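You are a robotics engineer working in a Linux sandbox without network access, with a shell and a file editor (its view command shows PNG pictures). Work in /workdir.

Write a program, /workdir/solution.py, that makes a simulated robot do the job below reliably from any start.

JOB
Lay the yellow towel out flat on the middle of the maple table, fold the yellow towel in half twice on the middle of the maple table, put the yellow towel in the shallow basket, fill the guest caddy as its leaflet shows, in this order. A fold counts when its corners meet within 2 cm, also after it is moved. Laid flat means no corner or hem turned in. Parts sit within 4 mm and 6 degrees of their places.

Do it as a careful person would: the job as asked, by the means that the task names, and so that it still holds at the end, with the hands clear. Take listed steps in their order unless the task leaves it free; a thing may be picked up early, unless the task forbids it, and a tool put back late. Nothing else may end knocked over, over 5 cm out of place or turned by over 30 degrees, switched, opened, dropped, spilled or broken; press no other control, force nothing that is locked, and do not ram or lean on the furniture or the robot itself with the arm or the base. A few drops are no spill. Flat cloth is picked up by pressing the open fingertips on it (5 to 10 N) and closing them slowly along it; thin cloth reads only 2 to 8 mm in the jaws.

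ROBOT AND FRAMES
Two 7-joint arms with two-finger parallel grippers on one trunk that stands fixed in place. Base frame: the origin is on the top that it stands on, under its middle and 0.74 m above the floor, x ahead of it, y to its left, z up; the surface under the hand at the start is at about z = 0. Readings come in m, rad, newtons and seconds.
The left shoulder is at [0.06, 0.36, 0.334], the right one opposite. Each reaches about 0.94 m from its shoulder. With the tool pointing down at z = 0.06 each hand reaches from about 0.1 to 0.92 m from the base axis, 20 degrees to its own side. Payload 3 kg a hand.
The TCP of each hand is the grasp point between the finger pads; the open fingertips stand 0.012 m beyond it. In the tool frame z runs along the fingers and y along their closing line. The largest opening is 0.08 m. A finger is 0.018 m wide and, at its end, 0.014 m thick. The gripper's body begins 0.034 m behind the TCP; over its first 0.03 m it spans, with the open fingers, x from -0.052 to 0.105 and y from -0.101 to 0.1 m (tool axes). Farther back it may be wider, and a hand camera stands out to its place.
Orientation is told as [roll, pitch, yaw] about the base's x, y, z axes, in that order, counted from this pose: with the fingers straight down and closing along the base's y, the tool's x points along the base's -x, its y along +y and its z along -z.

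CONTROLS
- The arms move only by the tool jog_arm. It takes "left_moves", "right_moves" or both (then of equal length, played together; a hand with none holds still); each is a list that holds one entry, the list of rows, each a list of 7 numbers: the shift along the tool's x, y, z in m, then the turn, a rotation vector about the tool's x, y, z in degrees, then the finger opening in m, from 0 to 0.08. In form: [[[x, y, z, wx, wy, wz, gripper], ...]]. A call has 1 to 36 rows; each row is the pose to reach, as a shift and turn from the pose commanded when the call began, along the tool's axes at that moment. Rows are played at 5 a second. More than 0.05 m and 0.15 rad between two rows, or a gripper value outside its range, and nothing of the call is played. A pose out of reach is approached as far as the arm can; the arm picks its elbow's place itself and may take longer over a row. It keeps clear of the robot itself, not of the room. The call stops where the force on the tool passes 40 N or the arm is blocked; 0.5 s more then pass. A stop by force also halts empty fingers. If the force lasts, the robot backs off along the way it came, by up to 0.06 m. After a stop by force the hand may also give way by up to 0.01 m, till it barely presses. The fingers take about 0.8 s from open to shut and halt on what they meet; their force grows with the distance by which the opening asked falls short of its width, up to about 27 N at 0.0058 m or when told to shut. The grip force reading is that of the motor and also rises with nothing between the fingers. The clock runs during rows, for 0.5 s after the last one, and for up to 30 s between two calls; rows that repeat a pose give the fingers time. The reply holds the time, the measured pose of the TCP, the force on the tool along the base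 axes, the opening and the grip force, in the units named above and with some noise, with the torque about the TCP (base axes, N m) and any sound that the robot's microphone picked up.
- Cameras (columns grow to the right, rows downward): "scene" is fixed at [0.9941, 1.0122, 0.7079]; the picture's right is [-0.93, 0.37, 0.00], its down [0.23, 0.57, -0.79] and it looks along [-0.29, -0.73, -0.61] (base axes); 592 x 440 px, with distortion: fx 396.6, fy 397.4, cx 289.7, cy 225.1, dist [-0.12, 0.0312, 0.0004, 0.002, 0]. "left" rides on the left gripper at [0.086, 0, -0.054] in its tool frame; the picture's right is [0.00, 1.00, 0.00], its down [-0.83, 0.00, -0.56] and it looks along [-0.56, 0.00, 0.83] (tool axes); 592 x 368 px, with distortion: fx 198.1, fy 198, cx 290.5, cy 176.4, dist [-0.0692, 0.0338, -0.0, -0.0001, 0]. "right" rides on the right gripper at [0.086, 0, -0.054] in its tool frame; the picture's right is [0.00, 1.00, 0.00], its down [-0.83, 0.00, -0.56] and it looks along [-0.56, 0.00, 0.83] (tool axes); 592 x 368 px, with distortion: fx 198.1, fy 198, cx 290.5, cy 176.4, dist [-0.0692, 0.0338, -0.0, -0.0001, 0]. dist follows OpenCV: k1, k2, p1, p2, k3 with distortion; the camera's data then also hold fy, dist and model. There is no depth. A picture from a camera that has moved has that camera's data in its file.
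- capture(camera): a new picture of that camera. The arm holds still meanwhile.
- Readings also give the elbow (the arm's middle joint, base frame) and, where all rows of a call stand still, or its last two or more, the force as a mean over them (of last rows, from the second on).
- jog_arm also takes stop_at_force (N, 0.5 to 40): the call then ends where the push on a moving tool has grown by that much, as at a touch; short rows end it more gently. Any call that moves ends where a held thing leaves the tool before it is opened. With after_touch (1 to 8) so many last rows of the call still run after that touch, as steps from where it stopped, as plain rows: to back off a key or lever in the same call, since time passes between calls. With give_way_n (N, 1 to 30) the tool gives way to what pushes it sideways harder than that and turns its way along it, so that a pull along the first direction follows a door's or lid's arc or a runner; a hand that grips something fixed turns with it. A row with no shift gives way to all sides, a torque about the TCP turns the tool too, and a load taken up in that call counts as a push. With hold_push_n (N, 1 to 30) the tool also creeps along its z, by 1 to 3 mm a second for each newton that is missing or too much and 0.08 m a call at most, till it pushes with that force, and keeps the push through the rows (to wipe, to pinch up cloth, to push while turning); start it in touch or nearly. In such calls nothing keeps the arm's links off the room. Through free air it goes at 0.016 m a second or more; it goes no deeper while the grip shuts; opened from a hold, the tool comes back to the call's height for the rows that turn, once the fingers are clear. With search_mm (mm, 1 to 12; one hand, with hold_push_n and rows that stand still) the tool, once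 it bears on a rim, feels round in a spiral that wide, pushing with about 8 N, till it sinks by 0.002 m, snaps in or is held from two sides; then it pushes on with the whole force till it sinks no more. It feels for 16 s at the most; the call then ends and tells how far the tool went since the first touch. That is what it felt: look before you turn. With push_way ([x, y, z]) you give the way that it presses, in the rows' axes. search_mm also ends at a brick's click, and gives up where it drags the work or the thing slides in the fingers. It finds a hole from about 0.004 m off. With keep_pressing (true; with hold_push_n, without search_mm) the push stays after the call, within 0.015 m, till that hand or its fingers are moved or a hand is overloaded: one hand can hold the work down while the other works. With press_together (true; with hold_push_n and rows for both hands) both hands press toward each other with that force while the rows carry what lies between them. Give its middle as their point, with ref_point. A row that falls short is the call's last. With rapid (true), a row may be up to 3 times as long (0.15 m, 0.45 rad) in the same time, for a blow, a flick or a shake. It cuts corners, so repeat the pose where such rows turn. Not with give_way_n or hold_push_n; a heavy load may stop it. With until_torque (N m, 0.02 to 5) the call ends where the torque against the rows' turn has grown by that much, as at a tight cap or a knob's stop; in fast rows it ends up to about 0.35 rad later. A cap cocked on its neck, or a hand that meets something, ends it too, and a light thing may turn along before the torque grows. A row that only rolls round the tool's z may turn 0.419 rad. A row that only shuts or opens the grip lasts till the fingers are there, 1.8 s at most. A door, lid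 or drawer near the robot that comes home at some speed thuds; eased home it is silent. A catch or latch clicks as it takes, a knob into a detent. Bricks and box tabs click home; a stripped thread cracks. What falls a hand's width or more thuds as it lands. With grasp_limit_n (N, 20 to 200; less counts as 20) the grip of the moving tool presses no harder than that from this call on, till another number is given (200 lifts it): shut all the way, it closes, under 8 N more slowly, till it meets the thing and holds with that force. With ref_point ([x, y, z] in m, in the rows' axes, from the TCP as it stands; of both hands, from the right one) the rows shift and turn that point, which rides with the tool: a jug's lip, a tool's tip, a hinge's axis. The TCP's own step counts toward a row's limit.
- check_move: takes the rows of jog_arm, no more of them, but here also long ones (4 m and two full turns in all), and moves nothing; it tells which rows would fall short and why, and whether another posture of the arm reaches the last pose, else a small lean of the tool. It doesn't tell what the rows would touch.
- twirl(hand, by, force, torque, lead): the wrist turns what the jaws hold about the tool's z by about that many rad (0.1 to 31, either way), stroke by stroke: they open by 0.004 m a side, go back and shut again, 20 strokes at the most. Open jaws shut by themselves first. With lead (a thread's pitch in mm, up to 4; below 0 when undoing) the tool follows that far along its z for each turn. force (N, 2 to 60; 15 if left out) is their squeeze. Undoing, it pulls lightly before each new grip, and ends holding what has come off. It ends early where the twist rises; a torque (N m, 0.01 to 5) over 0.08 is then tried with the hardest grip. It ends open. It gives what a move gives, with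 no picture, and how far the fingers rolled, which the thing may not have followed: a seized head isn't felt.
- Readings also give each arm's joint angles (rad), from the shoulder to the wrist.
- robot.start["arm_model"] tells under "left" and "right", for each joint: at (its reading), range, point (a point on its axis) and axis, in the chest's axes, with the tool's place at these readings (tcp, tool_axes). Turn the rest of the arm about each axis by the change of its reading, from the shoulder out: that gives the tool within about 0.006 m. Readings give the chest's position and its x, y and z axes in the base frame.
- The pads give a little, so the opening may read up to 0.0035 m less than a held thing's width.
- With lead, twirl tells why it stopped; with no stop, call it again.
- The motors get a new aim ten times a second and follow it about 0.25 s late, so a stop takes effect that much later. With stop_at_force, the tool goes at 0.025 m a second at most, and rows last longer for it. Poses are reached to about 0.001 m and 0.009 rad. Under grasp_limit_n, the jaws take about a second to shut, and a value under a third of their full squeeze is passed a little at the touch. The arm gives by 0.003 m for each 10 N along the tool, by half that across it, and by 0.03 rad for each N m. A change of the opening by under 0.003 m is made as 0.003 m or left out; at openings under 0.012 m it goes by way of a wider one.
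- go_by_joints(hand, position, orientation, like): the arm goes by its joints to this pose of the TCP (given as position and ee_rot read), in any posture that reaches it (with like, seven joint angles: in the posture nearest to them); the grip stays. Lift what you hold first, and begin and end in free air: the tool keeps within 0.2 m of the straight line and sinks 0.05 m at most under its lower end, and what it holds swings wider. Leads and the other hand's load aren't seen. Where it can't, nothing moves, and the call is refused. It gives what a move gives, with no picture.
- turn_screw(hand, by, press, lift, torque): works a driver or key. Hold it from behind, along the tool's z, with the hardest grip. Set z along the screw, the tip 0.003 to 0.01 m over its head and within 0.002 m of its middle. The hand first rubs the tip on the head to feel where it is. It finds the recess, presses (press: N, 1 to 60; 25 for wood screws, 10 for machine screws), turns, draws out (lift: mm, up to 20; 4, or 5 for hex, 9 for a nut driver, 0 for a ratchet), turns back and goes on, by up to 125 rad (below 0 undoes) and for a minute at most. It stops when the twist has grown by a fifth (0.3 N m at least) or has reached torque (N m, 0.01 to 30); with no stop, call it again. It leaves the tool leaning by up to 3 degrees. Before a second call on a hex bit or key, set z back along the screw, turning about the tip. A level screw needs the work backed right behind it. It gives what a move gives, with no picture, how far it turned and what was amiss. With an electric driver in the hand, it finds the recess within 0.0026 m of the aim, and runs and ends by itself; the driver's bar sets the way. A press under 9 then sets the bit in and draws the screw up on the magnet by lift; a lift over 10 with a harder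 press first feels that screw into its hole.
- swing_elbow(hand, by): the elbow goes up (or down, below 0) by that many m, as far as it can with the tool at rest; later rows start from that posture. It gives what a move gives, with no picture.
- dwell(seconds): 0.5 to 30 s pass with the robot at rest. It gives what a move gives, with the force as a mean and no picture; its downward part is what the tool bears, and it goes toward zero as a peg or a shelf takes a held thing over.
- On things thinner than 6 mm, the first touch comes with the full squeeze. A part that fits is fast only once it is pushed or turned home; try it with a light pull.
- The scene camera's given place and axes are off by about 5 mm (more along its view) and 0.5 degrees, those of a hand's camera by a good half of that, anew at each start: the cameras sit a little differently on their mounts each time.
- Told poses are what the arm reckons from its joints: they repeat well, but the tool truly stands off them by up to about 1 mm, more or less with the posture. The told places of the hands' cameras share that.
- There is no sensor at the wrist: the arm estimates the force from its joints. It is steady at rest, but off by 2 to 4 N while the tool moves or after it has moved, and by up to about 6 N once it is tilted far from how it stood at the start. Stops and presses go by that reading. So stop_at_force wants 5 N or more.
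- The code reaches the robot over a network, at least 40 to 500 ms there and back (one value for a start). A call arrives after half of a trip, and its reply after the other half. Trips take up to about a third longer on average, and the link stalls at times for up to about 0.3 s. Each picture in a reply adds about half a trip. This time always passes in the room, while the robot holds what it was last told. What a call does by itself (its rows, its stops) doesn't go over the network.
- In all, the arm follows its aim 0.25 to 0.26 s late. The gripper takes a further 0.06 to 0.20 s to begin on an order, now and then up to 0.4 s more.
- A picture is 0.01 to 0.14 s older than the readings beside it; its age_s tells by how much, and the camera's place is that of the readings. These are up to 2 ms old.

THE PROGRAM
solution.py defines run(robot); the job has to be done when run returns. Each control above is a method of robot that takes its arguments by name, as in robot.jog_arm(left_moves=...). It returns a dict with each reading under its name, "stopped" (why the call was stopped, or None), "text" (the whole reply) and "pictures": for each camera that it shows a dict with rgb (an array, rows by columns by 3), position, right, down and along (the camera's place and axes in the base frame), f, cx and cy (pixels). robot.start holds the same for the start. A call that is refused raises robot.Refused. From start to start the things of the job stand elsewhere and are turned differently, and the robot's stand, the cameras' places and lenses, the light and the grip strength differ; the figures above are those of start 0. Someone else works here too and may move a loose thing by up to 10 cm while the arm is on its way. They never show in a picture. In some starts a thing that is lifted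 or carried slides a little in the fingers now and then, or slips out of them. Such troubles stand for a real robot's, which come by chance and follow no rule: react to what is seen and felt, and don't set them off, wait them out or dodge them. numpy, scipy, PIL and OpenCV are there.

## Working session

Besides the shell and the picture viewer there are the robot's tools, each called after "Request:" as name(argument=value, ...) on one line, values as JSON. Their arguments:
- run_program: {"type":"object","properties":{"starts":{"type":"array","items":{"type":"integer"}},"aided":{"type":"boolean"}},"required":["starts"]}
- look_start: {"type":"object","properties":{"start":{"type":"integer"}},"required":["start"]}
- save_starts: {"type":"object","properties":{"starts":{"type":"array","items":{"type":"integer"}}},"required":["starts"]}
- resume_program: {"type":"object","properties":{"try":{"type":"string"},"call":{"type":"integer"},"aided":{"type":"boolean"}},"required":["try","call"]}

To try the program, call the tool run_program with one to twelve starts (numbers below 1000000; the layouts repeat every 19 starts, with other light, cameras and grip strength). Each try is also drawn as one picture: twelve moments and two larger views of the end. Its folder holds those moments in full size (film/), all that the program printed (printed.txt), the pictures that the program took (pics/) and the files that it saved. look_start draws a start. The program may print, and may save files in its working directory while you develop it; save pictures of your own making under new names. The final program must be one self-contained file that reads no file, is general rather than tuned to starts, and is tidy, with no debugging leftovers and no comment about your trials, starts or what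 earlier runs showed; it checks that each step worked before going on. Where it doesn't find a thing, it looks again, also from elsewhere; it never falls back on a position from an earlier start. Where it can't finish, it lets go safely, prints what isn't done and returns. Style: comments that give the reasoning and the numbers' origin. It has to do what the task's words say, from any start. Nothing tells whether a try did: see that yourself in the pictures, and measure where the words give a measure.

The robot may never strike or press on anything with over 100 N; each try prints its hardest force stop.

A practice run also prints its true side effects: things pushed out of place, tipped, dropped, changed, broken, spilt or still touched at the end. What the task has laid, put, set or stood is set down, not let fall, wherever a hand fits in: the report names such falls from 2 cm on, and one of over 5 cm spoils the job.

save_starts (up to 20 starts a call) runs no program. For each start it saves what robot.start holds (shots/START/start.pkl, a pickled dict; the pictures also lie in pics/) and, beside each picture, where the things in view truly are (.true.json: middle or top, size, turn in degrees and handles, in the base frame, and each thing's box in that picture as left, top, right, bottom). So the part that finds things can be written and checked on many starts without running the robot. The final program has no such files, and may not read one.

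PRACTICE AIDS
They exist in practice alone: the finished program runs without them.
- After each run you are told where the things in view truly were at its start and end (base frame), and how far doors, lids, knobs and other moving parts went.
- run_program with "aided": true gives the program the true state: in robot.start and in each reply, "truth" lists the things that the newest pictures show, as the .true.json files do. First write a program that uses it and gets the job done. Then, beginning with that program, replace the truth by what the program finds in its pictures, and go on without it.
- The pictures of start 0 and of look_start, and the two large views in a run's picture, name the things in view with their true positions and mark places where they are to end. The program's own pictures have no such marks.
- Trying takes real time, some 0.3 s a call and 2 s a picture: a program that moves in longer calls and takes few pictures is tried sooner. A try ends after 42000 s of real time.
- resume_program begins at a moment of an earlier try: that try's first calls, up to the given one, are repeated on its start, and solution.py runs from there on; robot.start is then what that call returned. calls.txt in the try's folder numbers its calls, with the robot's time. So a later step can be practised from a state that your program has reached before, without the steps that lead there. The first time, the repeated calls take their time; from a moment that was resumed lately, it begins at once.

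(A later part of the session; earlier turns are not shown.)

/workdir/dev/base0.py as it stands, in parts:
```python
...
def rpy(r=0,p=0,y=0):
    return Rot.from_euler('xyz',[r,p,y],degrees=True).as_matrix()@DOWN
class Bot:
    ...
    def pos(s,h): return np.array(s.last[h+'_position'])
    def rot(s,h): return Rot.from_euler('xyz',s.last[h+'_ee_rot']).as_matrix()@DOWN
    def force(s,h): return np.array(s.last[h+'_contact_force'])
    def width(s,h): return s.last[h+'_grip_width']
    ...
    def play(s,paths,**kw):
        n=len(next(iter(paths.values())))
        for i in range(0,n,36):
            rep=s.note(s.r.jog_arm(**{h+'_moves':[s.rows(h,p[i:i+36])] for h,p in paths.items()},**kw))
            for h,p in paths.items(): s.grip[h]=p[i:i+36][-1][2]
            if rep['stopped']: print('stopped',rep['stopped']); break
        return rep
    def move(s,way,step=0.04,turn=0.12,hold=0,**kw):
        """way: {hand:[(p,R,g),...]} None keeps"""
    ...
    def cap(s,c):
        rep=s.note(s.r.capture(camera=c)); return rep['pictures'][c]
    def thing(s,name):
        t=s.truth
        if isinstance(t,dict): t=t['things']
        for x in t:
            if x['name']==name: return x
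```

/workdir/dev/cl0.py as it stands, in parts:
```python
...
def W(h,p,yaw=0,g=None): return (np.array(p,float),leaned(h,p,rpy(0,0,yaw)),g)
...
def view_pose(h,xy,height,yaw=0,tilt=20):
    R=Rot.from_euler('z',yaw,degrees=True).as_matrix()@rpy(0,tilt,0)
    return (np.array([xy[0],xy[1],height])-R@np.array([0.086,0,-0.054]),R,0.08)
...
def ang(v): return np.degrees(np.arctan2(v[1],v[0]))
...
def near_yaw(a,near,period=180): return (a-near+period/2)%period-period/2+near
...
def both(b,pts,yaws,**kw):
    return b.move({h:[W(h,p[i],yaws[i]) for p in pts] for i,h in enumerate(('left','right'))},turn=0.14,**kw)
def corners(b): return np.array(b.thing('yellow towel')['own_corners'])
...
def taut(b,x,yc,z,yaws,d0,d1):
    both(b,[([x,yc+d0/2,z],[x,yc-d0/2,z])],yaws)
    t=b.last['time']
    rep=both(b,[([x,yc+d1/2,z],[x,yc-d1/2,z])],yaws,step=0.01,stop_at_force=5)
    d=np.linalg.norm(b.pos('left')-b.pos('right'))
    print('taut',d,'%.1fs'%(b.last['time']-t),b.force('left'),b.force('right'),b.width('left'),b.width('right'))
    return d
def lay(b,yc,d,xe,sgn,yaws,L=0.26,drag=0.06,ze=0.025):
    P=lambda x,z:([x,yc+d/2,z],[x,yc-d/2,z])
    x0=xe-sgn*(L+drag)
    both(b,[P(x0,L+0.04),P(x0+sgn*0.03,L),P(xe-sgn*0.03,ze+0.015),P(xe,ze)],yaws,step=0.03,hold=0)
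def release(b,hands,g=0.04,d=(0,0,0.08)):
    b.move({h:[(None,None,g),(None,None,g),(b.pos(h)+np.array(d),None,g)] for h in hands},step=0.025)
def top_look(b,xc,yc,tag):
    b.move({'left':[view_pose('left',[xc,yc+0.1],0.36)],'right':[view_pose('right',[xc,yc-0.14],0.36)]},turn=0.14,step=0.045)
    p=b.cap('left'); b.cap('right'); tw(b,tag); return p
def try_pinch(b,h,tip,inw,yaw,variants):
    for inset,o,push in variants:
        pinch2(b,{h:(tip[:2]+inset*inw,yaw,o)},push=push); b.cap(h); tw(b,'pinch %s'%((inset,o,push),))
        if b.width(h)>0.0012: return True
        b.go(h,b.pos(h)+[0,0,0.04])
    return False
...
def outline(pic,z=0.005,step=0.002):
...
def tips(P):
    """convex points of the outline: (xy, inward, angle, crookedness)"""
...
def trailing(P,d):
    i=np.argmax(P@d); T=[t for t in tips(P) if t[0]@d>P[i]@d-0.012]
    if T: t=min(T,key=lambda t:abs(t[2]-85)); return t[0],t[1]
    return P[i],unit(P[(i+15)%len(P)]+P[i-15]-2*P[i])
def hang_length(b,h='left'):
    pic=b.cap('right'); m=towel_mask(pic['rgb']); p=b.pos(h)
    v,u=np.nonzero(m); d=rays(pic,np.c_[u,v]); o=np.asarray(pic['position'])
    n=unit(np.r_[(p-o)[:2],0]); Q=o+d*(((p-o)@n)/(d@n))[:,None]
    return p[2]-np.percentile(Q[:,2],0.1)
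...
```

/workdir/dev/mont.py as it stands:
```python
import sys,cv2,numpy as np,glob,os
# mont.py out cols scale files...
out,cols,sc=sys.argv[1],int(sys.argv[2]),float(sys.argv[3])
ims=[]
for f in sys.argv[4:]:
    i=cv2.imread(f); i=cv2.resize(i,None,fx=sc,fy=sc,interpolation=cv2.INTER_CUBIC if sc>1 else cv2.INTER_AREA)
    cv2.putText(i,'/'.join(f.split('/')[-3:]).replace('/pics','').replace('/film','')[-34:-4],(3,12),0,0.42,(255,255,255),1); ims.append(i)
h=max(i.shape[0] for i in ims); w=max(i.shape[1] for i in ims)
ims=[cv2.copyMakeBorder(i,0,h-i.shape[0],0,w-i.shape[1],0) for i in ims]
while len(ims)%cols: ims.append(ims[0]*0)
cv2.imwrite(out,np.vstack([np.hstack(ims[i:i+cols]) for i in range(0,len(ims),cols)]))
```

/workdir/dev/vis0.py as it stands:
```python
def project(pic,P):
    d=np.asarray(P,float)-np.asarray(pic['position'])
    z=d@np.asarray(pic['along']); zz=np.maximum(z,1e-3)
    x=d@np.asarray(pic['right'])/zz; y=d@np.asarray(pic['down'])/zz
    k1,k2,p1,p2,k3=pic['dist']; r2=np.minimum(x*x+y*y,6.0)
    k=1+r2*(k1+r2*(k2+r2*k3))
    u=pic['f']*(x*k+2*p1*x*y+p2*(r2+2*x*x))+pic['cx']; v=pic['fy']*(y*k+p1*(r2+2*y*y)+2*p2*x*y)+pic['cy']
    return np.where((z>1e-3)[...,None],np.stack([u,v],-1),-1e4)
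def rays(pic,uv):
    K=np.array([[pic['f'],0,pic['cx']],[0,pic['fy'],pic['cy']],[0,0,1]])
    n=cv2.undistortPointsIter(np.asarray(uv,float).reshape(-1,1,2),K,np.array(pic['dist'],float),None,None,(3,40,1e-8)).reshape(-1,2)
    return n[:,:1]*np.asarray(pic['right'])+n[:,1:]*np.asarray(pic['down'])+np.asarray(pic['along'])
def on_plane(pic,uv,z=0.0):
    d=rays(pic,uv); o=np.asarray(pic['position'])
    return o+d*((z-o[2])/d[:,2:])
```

```bash
cd /workdir; grep -v cand runs/008_start11/printed.txt | sed 's/array//g' | cut -c1-250 | head -32; P=runs/008_start11/pics; python3 dev/mont.py v/a.png 4 0.75 $(ls $P/*.png | grep -v 000_ | head -16)
```

```text
  closed 3.4s [(([0.5124, 0.376 , 0.018 ]), ([-2.3,  1.7,  6.1]))] [(([0.5133, 0.3759, 0.0175]), ([-1. ,  2.3,  7.3]), 0.007)]
pinch (0.018, 0.055, 7) t=9.1 wall 52 ([[0.521, 0.218, 0.003], [0.451, 0.355, 0.016], [0.529, 0.364, 0.047], [0.593, 0.185, 0.003]], 0.28, 0.071) w 0.007 0.0799 F [-1.   2.3  7.3] [ 1.7  0.2 -0.1]
hang L=0.451 t=13.0 wall 94 ([[0.592, 0.078, 0.079], [0.512, 0.071, 0.372], [0.573, 0.132, 0.527], [0.622, 0.174, 0.121]], 0.1, 0.527) w 0.0067 0.0799 F [-0.2  1.4 -0.3] [2.4 0.3 1.2]
trail tip [0.602  0.1299] [0.0297 0.9996] t=17.2 wall 145 ([[0.602, 0.127, 0.005], [0.49, 0.488, 0.04], [0.571, 0.479, 0.194], [0.612, 0.213, 0.003]], 0.32, 0.194) w 0.0067 0.0799 F [ 0.8 -0.2  1.5] [-0.4 -0.1  1.6]
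  closed 3.3s [(([0.6029, 0.1503, 0.0176]), ([-0.3,  1.1,  2.4]))] [(([0.6036, 0.1498, 0.0158]), ([ 0.5, -0.1,  6.5]), 0.0033)]
pinch (0.02, 0.04, 7) t=29.8 wall 224 ([[0.603, 0.126, 0.015], [0.486, 0.482, 0.005], [0.548, 0.483, 0.078], [0.615, 0.213, 0.003]], 0.36, 0.078) w 0.0033 0.0799 F [ 0.5 -0.1  6.5] [ 1.1 -0.2  0.6]
hang L=0.429 t=33.7 wall 265 ([[0.539, 0.115, 0.506], [0.637, 0.159, 0.133], [0.565, 0.195, 0.033], [0.509, 0.123, 0.272]], 0.12, 0.506) w 0.0033 0.0799 F [-0.7  1.   0.2] [ 0.9 -0.3  0.9]
trail tip [0.4886 0.1667] [0.5739 0.8189] t=38.0 wall 315 ([[0.538, 0.467, 0.148], [0.617, 0.215, 0.009], [0.547, 0.259, 0.003], [0.595, 0.348, 0.008]], 0.38, 0.148) w 0.0033 0.0799 F [-1.3 -0.1  0. ] [0.6 0.  0.9]
  closed 2.4s [(([0.4994, 0.1841, 0.0176]), ([-1.5,  1.4,  7.2]))] [(([0.4996, 0.1845, 0.0173]), ([-1.2,  3.3,  6.9]), 0.0059)]
pinch (0.02, 0.04, 7) t=47.8 wall 373 ([[0.571, 0.489, 0.051], [0.609, 0.205, 0.003], [0.547, 0.259, 0.003], [0.6, 0.347, 0.008]], 0.42, 0.051) w 0.0059 0.0799 F [-1.2  3.3  6.9] [1.5 0.3 0.7]
hang L=0.409 t=52.2 wall 417 ([[0.609, 0.185, 0.11], [0.622, 0.104, 0.453], [0.531, 0.136, 0.398], [0.596, 0.128, 0.095]], 0.11, 0.517) w 0.0059 0.0799 F [-1.   0.1  0. ] [ 1.6 -0.6  1.5]
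trail tip [0.5695 0.1702] [-0.4307  0.9025] t=56.6 wall 461 ([[0.621, 0.196, 0.018], [0.643, 0.468, 0.089], [0.532, 0.435, 0.048], [0.572, 0.17, 0.003]], 0.32, 0.139) w 0.0059 0.0799 F [0.2 0.2 0.1] [ 0.3 -0.7  0.4]
  closed 8.2s [(([0.5615, 0.1886, 0.0164]), ([0.3, 0.7, 2.9]))] [(([0.5618, 0.1889, 0.0159]), ([0.6, 0.9, 5.8]), 0.0)]
pinch (0.02, 0.04, 7) t=71.7 wall 568 ([[0.608, 0.188, 0.017], [0.647, 0.524, 0.014], [0.543, 0.436, 0.04], [0.573, 0.165, 0.003]], 0.34, 0.089) w 0.0 0.0799 F [0.6 0.9 5.8] [ 1.2 -0.1 -0.3]
  closed 3.8s [(([0.5563, 0.197 , 0.0177]), ([-0.6,  2.6,  3.3]))] [(([0.557 , 0.197 , 0.0167]), ([2.3, 0.8, 8.1]), 0.0037)]
pinch (0.03, 0.055, 8) t=78.4 wall 630 ([[0.585, 0.178, 0.018], [0.654, 0.513, 0.004], [0.543, 0.429, 0.04], [0.559, 0.172, 0.024]], 0.33, 0.088) w 0.0037 0.0799 F [2.3 0.8 8.1] [ 1.5 -0.5 -0.2]
  closed 4.1s [(([ 0.5286, -0.0018,  0.2012]), ([-0.5, -1.7,  0.9]))] [(([ 0.5283, -0.0022,  0.1946]), ([ 1.8, -0.6,  1.5]), 0.0)]
pinch (0.02, 0.04, 7) t=84.4 wall 689 ([[0.585, 0.178, 0.018], [0.654, 0.513, 0.004], [0.543, 0.429, 0.04], [0.559, 0.172, 0.024]], 0.33, 0.088) w 0.0037 0.0 F [1.7 2.  8.3] [ 1.8 -0.6  1.5]
  closed 1.8s [(([0.5287, 0.0003, 0.2322]), ([0.3, 0.4, 0. ]))] [(([0.5286, 0.0002, 0.2173]), ([1.6, 0.3, 0.2]), 0.0548)]
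pinch (0.03, 0.055, 8) t=88.8 wall 731 ([[0.585, 0.178, 0.018], [0.654, 0.513, 0.004], [0.543, 0.429, 0.04], [0.559, 0.172, 0.024]], 0.33, 0.088) w 0.0037 0.0548 F [1.6 2.2 8.4] [1.6 0.3 0.2]
taut 0.46830146273527695 2.4s [-0.3  0.4  0.7] [ 0.5  0.  -0.2] 0.0033 0.0
W t=95.2 wall 793 ([[0.421, 0.547, 0.062], [0.64, 0.442, 0.003], [0.521, 0.5, 0.046], [0.43, 0.483, 0.308]], 0.24, 0.308) w 0.0033 0.0 F [-0.3  0.4  0.7] [ 0.5  0.  -0.2]
W seen t=104.2 wall 892 ([[0.455, 0.514, 0.048], [0.65, 0.451, 0.003], [0.538, 0.496, 0.027], [0.641, 0.468, 0.057]], 0.24, 0.06) w 0.0033 0.0755 F [-1.  -0.1  1.3] [ 0.6 -1.2 -0.3]
D [0.538 0.496 0.027] [0.5472 0.4714]
stopped stopped in row 10 (right hand): the arm was blocked (hand on the other arm); the commanded pose is now the measured one
  closed 2.0s [(([0.5783, 0.3909, 0.111 ]), ([3.7, 0.5, 2.7]))] [(([0.5792, 0.3941, 0.1085]), ([ 3.7, -0.9,  1.5]), 0.0237)]
pinch (0.02, 0.04, 7) t=109.4 wall 959 ([[0.455, 0.514, 0.047], [0.652, 0.453, 0.003], [0.538, 0.496, 0.027], [0.641, 0.47, 0.056]], 0.24, 0.06) w 0.0033 0.0237 F [-0.4  0.2  0.5] [ 3.7 -0.9  1.5]
(np.float64(45.0), np.float64(-45.0)) 0.0 0.0
taut 0.3905000640204813 2.2s [-0.5  1.5 -0.5] [ 3.1 -0.1 -0.3] 0.0033 0.0
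taut t=115.9 wall 1018 ([[0.414, 0.524, 0.089], [0.65, 0.452, 0.003], [0.597, 0.36, 0.003], [0.427, 0.45, 0.337]], 0.26, 0.337) w 0.0033 0.0 F [-0.5  1.5 -0.5] [ 3.1 -0.1 -0.3]
lay t=120.6 wall 1060 ([[0.464, 0.492, 0.031], [0.676, 0.453, 0.001], [0.618, 0.358, 0.003], [0.665, 0.443, 0.033]], 0.27, 0.048) w 0.0037 0.0 F [-1.8  0.7  4.4] [1.4 0.4 0.3]
flat? t=125.8 wall 1097 ([[0.461, 0.492, 0.029], [0.669, 0.46, 0.003], [0.621, 0.36, 0.003], [0.716, 0.456, 0.014]], 0.28, 0.057) w 0.0747 0.074 F [ 0.4  0.9 -0.1] [ 0.5 -0.6  0.6]
```

View /workdir/v/a.png

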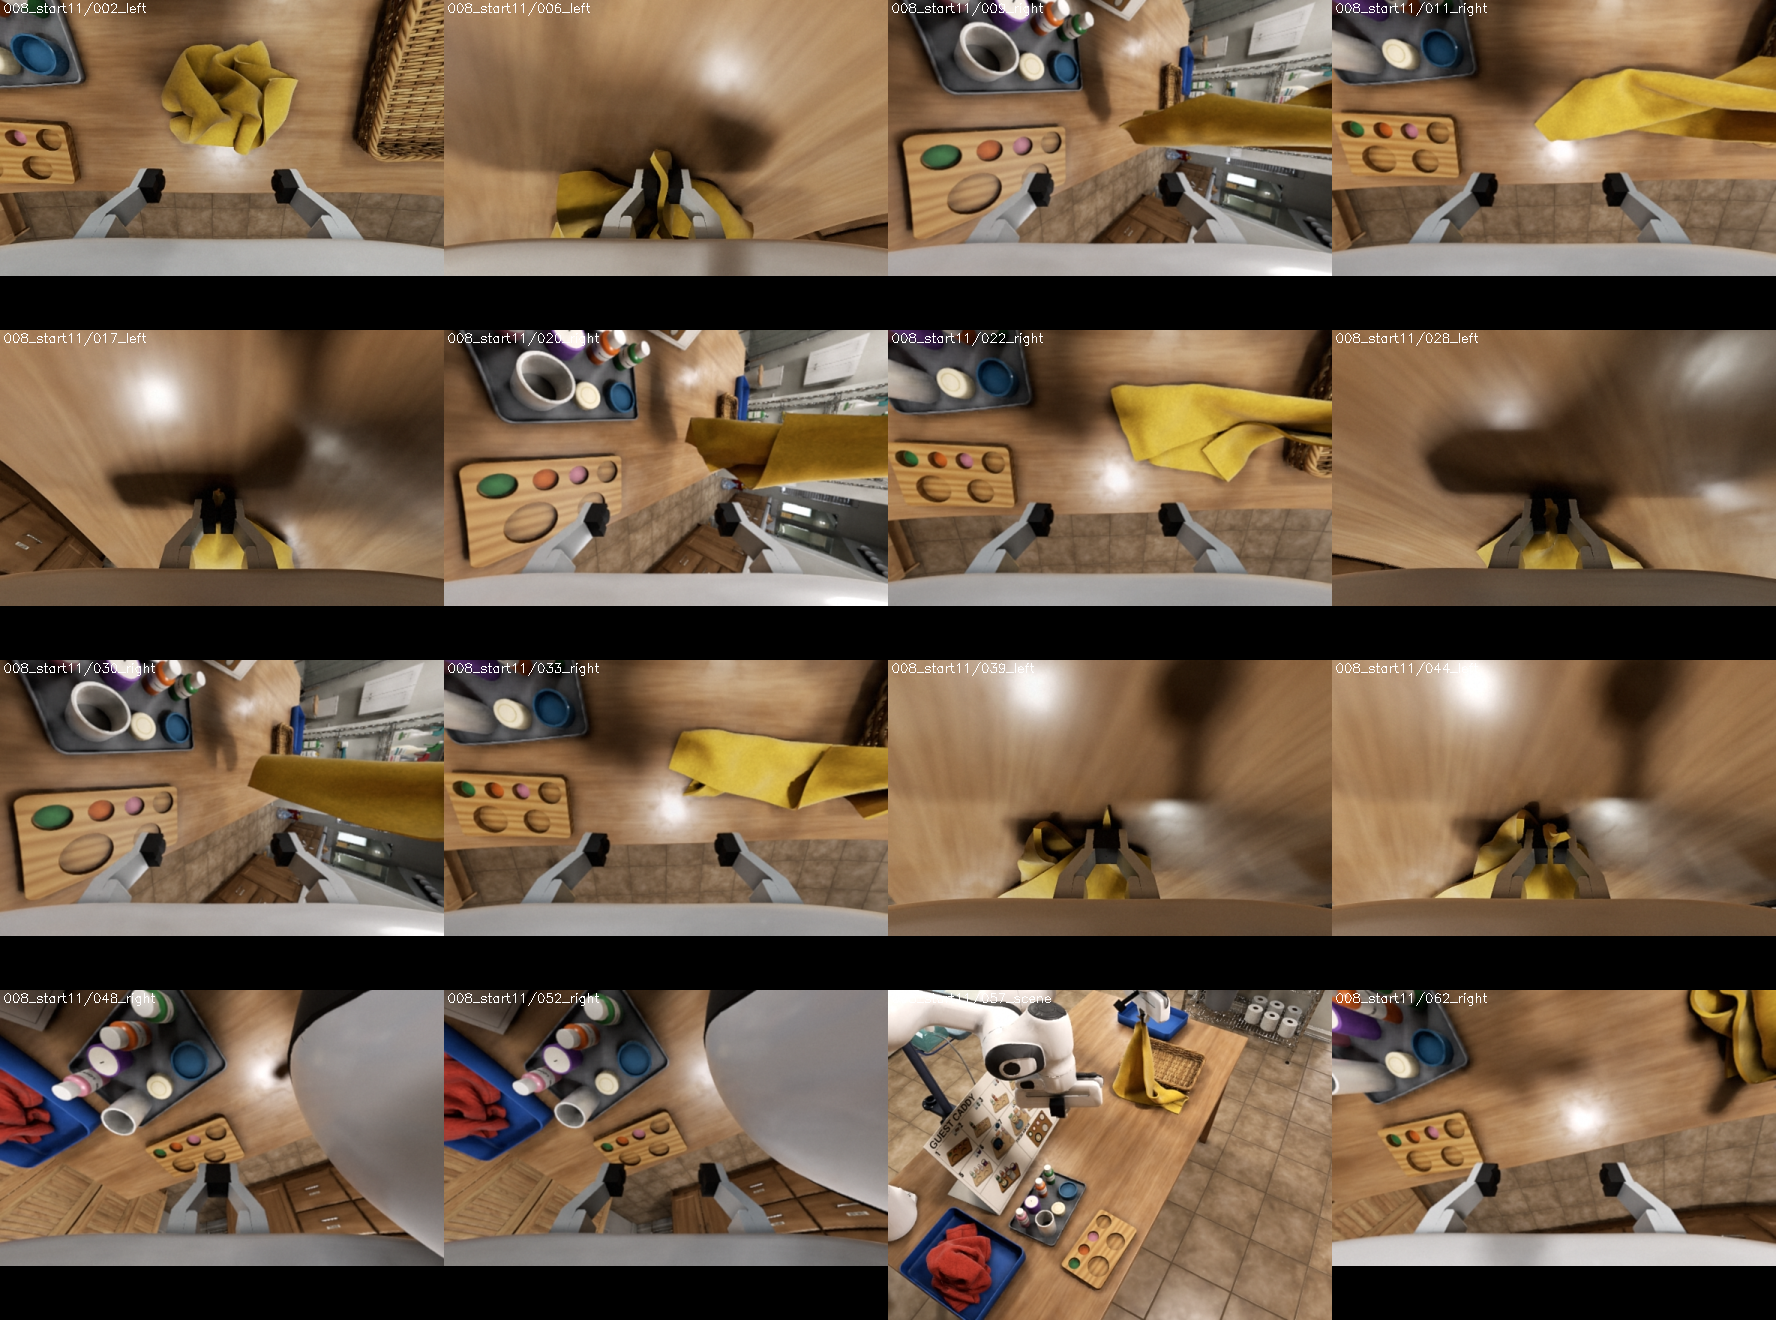

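```bash
cd /workdir; cat >> dev/cl0.py <<'EOF'
def pinch2(b,spots,push=9,zc=0.017):
    rep=b.move({h:[W(h,[*xy,0.08],yaw,o),W(h,[*xy,zc+0.012],yaw,o),W(h,[*xy,zc],yaw,o)] for h,(xy,yaw,o) in spots.items()},turn=0.14)
    if rep['stopped'] or any(np.linalg.norm(b.pos(h)[:2]-spots[h][0])>0.01 for h in spots): raise SystemError('blocked')
    n=int(max(s[2] for s in spots.values())/0.005)
    paths={h:[(b.pos(h),b.rot(h),o)]*3+[(b.pos(h),b.rot(h),o*(1-(i+1)/n)) for i in range(n)] for h,(xy,yaw,o) in spots.items()}
    t=b.last['time']; f=[(b.pos(h)[2],b.force(h)[2]) for h in spots]
    b.play(paths,hold_push_n=push)
    print('  closed %.1fs'%(b.last['time']-t),np.array(f).ravel(),np.array([(b.pos(h)[2],b.force(h)[2],b.width(h)) for h in spots]).ravel())
def side_view(xc,y):
    R=Rot.from_euler('x',55,degrees=True).as_matrix()@rpy(0,25,0)
    return (np.array([xc,y,0.24])-R@np.array([0.086,0,-0.054]),R,0.08)
def trail(b,xc,yc,yaw):
    y0=yc-0.16
    b.move({'left':[W('left',b.pos('left')+[0,0,0.12],yaw),W('left',[xc-0.03,y0,0.57],yaw)],'right':[(None,),side_view(xc,y0-0.36)]},step=0.048,turn=0.14,hold=1)
    L=hang_length(b); tw(b,'hang L=%.3f'%L)
    b.move({'left':[W('left',[xc-0.03,y0,L+0.035],yaw),W('left',[xc,y0+0.28,L-0.10],yaw),W('left',[xc,y0+0.40,max(0.08,L-0.22)],yaw)],'right':[(None,),(None,),view_pose('right',[xc,yc-0.12],0.28)]},step=0.04,turn=0.14)
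    P=outline(b.cap('right')); tip,inw=trailing(P,np.array([0,-1.0])); tw(b,'trail tip %s %s'%(tip,inw))
    return L,tip,inw
def tw(b,tag=''):
    t=b.thing('yellow towel')
    print(tag,'t=%.0f/%.0f'%(b.last['time'],time.time()-T0),t and str((np.array(t['own_corners'])*1000).round().astype(int).tolist()).replace(' ',''),t and t['lies_open'],'w',b.width('left'),b.width('right'),flush=True)
EOF
cat > dev/e5.py <<'EOF'
def run(robot):
    global T0; T0=time.time()
    try: run2(robot)
    except SystemError as e: print(e)
def run2(robot):
    b=Bot(robot); V=[(0.028,0.045,9),(0.035,0.055,10)]
    yc=b.thing('middle of the maple table')['top'][1]-0.015; xc=0.56
    b.move({'left':[view_pose('left',[0.53,yc],0.27)],'right':[W('right',[0.5,yc-0.38,0.3],0,0.08)]},step=0.045,turn=0.14)
    P=outline(b.cap('left'),0.015); T=tips(P)
    tip,inw,_,_=min(T,key=lambda t:abs(t[2]-85)+4000*t[3])
    y0=near_yaw(ang(inw),0)
    if not try_pinch(b,'left',tip,inw,y0,[(0.018,0.055,7),(0.03,0.06,8)]): return
    L,tip,inw=trail(b,xc,yc,np.clip(y0,-60,60))
    b.move({'left':[([xc,yc+0.17,0.08],None,None),(None,None,0.05),(None,None,0.05),([xc,yc+0.12,0.17],None,0.05)],'right':[W('right',[0.5,yc-0.42,0.3]),(None,),(None,),(None,)]},step=0.045,turn=0.14)
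    y0=near_yaw(ang(inw),30)
    if not try_pinch(b,'left',tip,inw,y0,V): return
    offL=y0-ang(inw)
    L,tip,inw=trail(b,xc,yc,np.clip(y0,-60,60))
    if L<0.40: return
    y1=near_yaw(ang(inw),-30)
    if not try_pinch(b,'right',tip,inw,y1,V): return
    yaws=(near_yaw(-90+offL,-30),near_yaw(90+y1-ang(inw),30))
    b.move({'left':[(b.pos('left')+[0,0,0.05],None,None)],'right':[(b.pos('right')+[0,0,0.12],None,None)]})
    d=taut(b,0.45,yc,0.30,yaws,0.39,0.47)-0.03; b.cap('scene'); tw(b,'W')
    P2=lambda x,z:([x,yc+d/2,z],[x,yc-d/2,z])
    both(b,[P2(0.42,0.26),P2(0.52,0.18),P2(0.63,0.09),P2(0.67,0.05)],yaws,step=0.035)
    release(b,('right',))
    b.move({'right':[view_pose('right',[0.56,yc-0.08],0.30)]},turn=0.14)
    P=outline(b.cap('right')); tw(b,'W seen'); T=tips(P)
    c=corners(b); A=int(np.argmin(np.linalg.norm(c-b.pos('left'),axis=1))); D={0:1,1:0,2:3,3:2}[A]
    tip,inw,_,_=min(T,key=lambda t:np.linalg.norm(t[0]-c[D,:2])); print('D',c[D],tip)
    if np.linalg.norm(tip-c[D,:2])>0.03 or np.linalg.norm(tip-b.pos('left')[:2])<0.25: return
    y1=near_yaw(ang(inw),0); offR=y1-ang(inw)
    if not try_pinch(b,'right',tip,inw,y1,V): return
    yaws=(near_yaw(-135+offL,0),near_yaw(135+offR,0))
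    b.move({'left':[(b.pos('left')+[0,0,0.1],None,None)],'right':[(b.pos('right')+[0,0,0.1],None,None)]})
    d=taut(b,0.45,yc,0.33,yaws,0.31,0.39); b.cap('scene'); tw(b,'taut')
    lay(b,yc,d-0.012,0.69,1,yaws); tw(b,'lay'); release(b,('left','right'),d=(0.03,0,0.08))
    top_look(b,0.57,yc,'flat?')
EOF
cat dev/base0.py dev/vis0.py dev/cl0.py dev/e5.py > solution.py; python3 -c "import solution"
```

```text
(no output)
```

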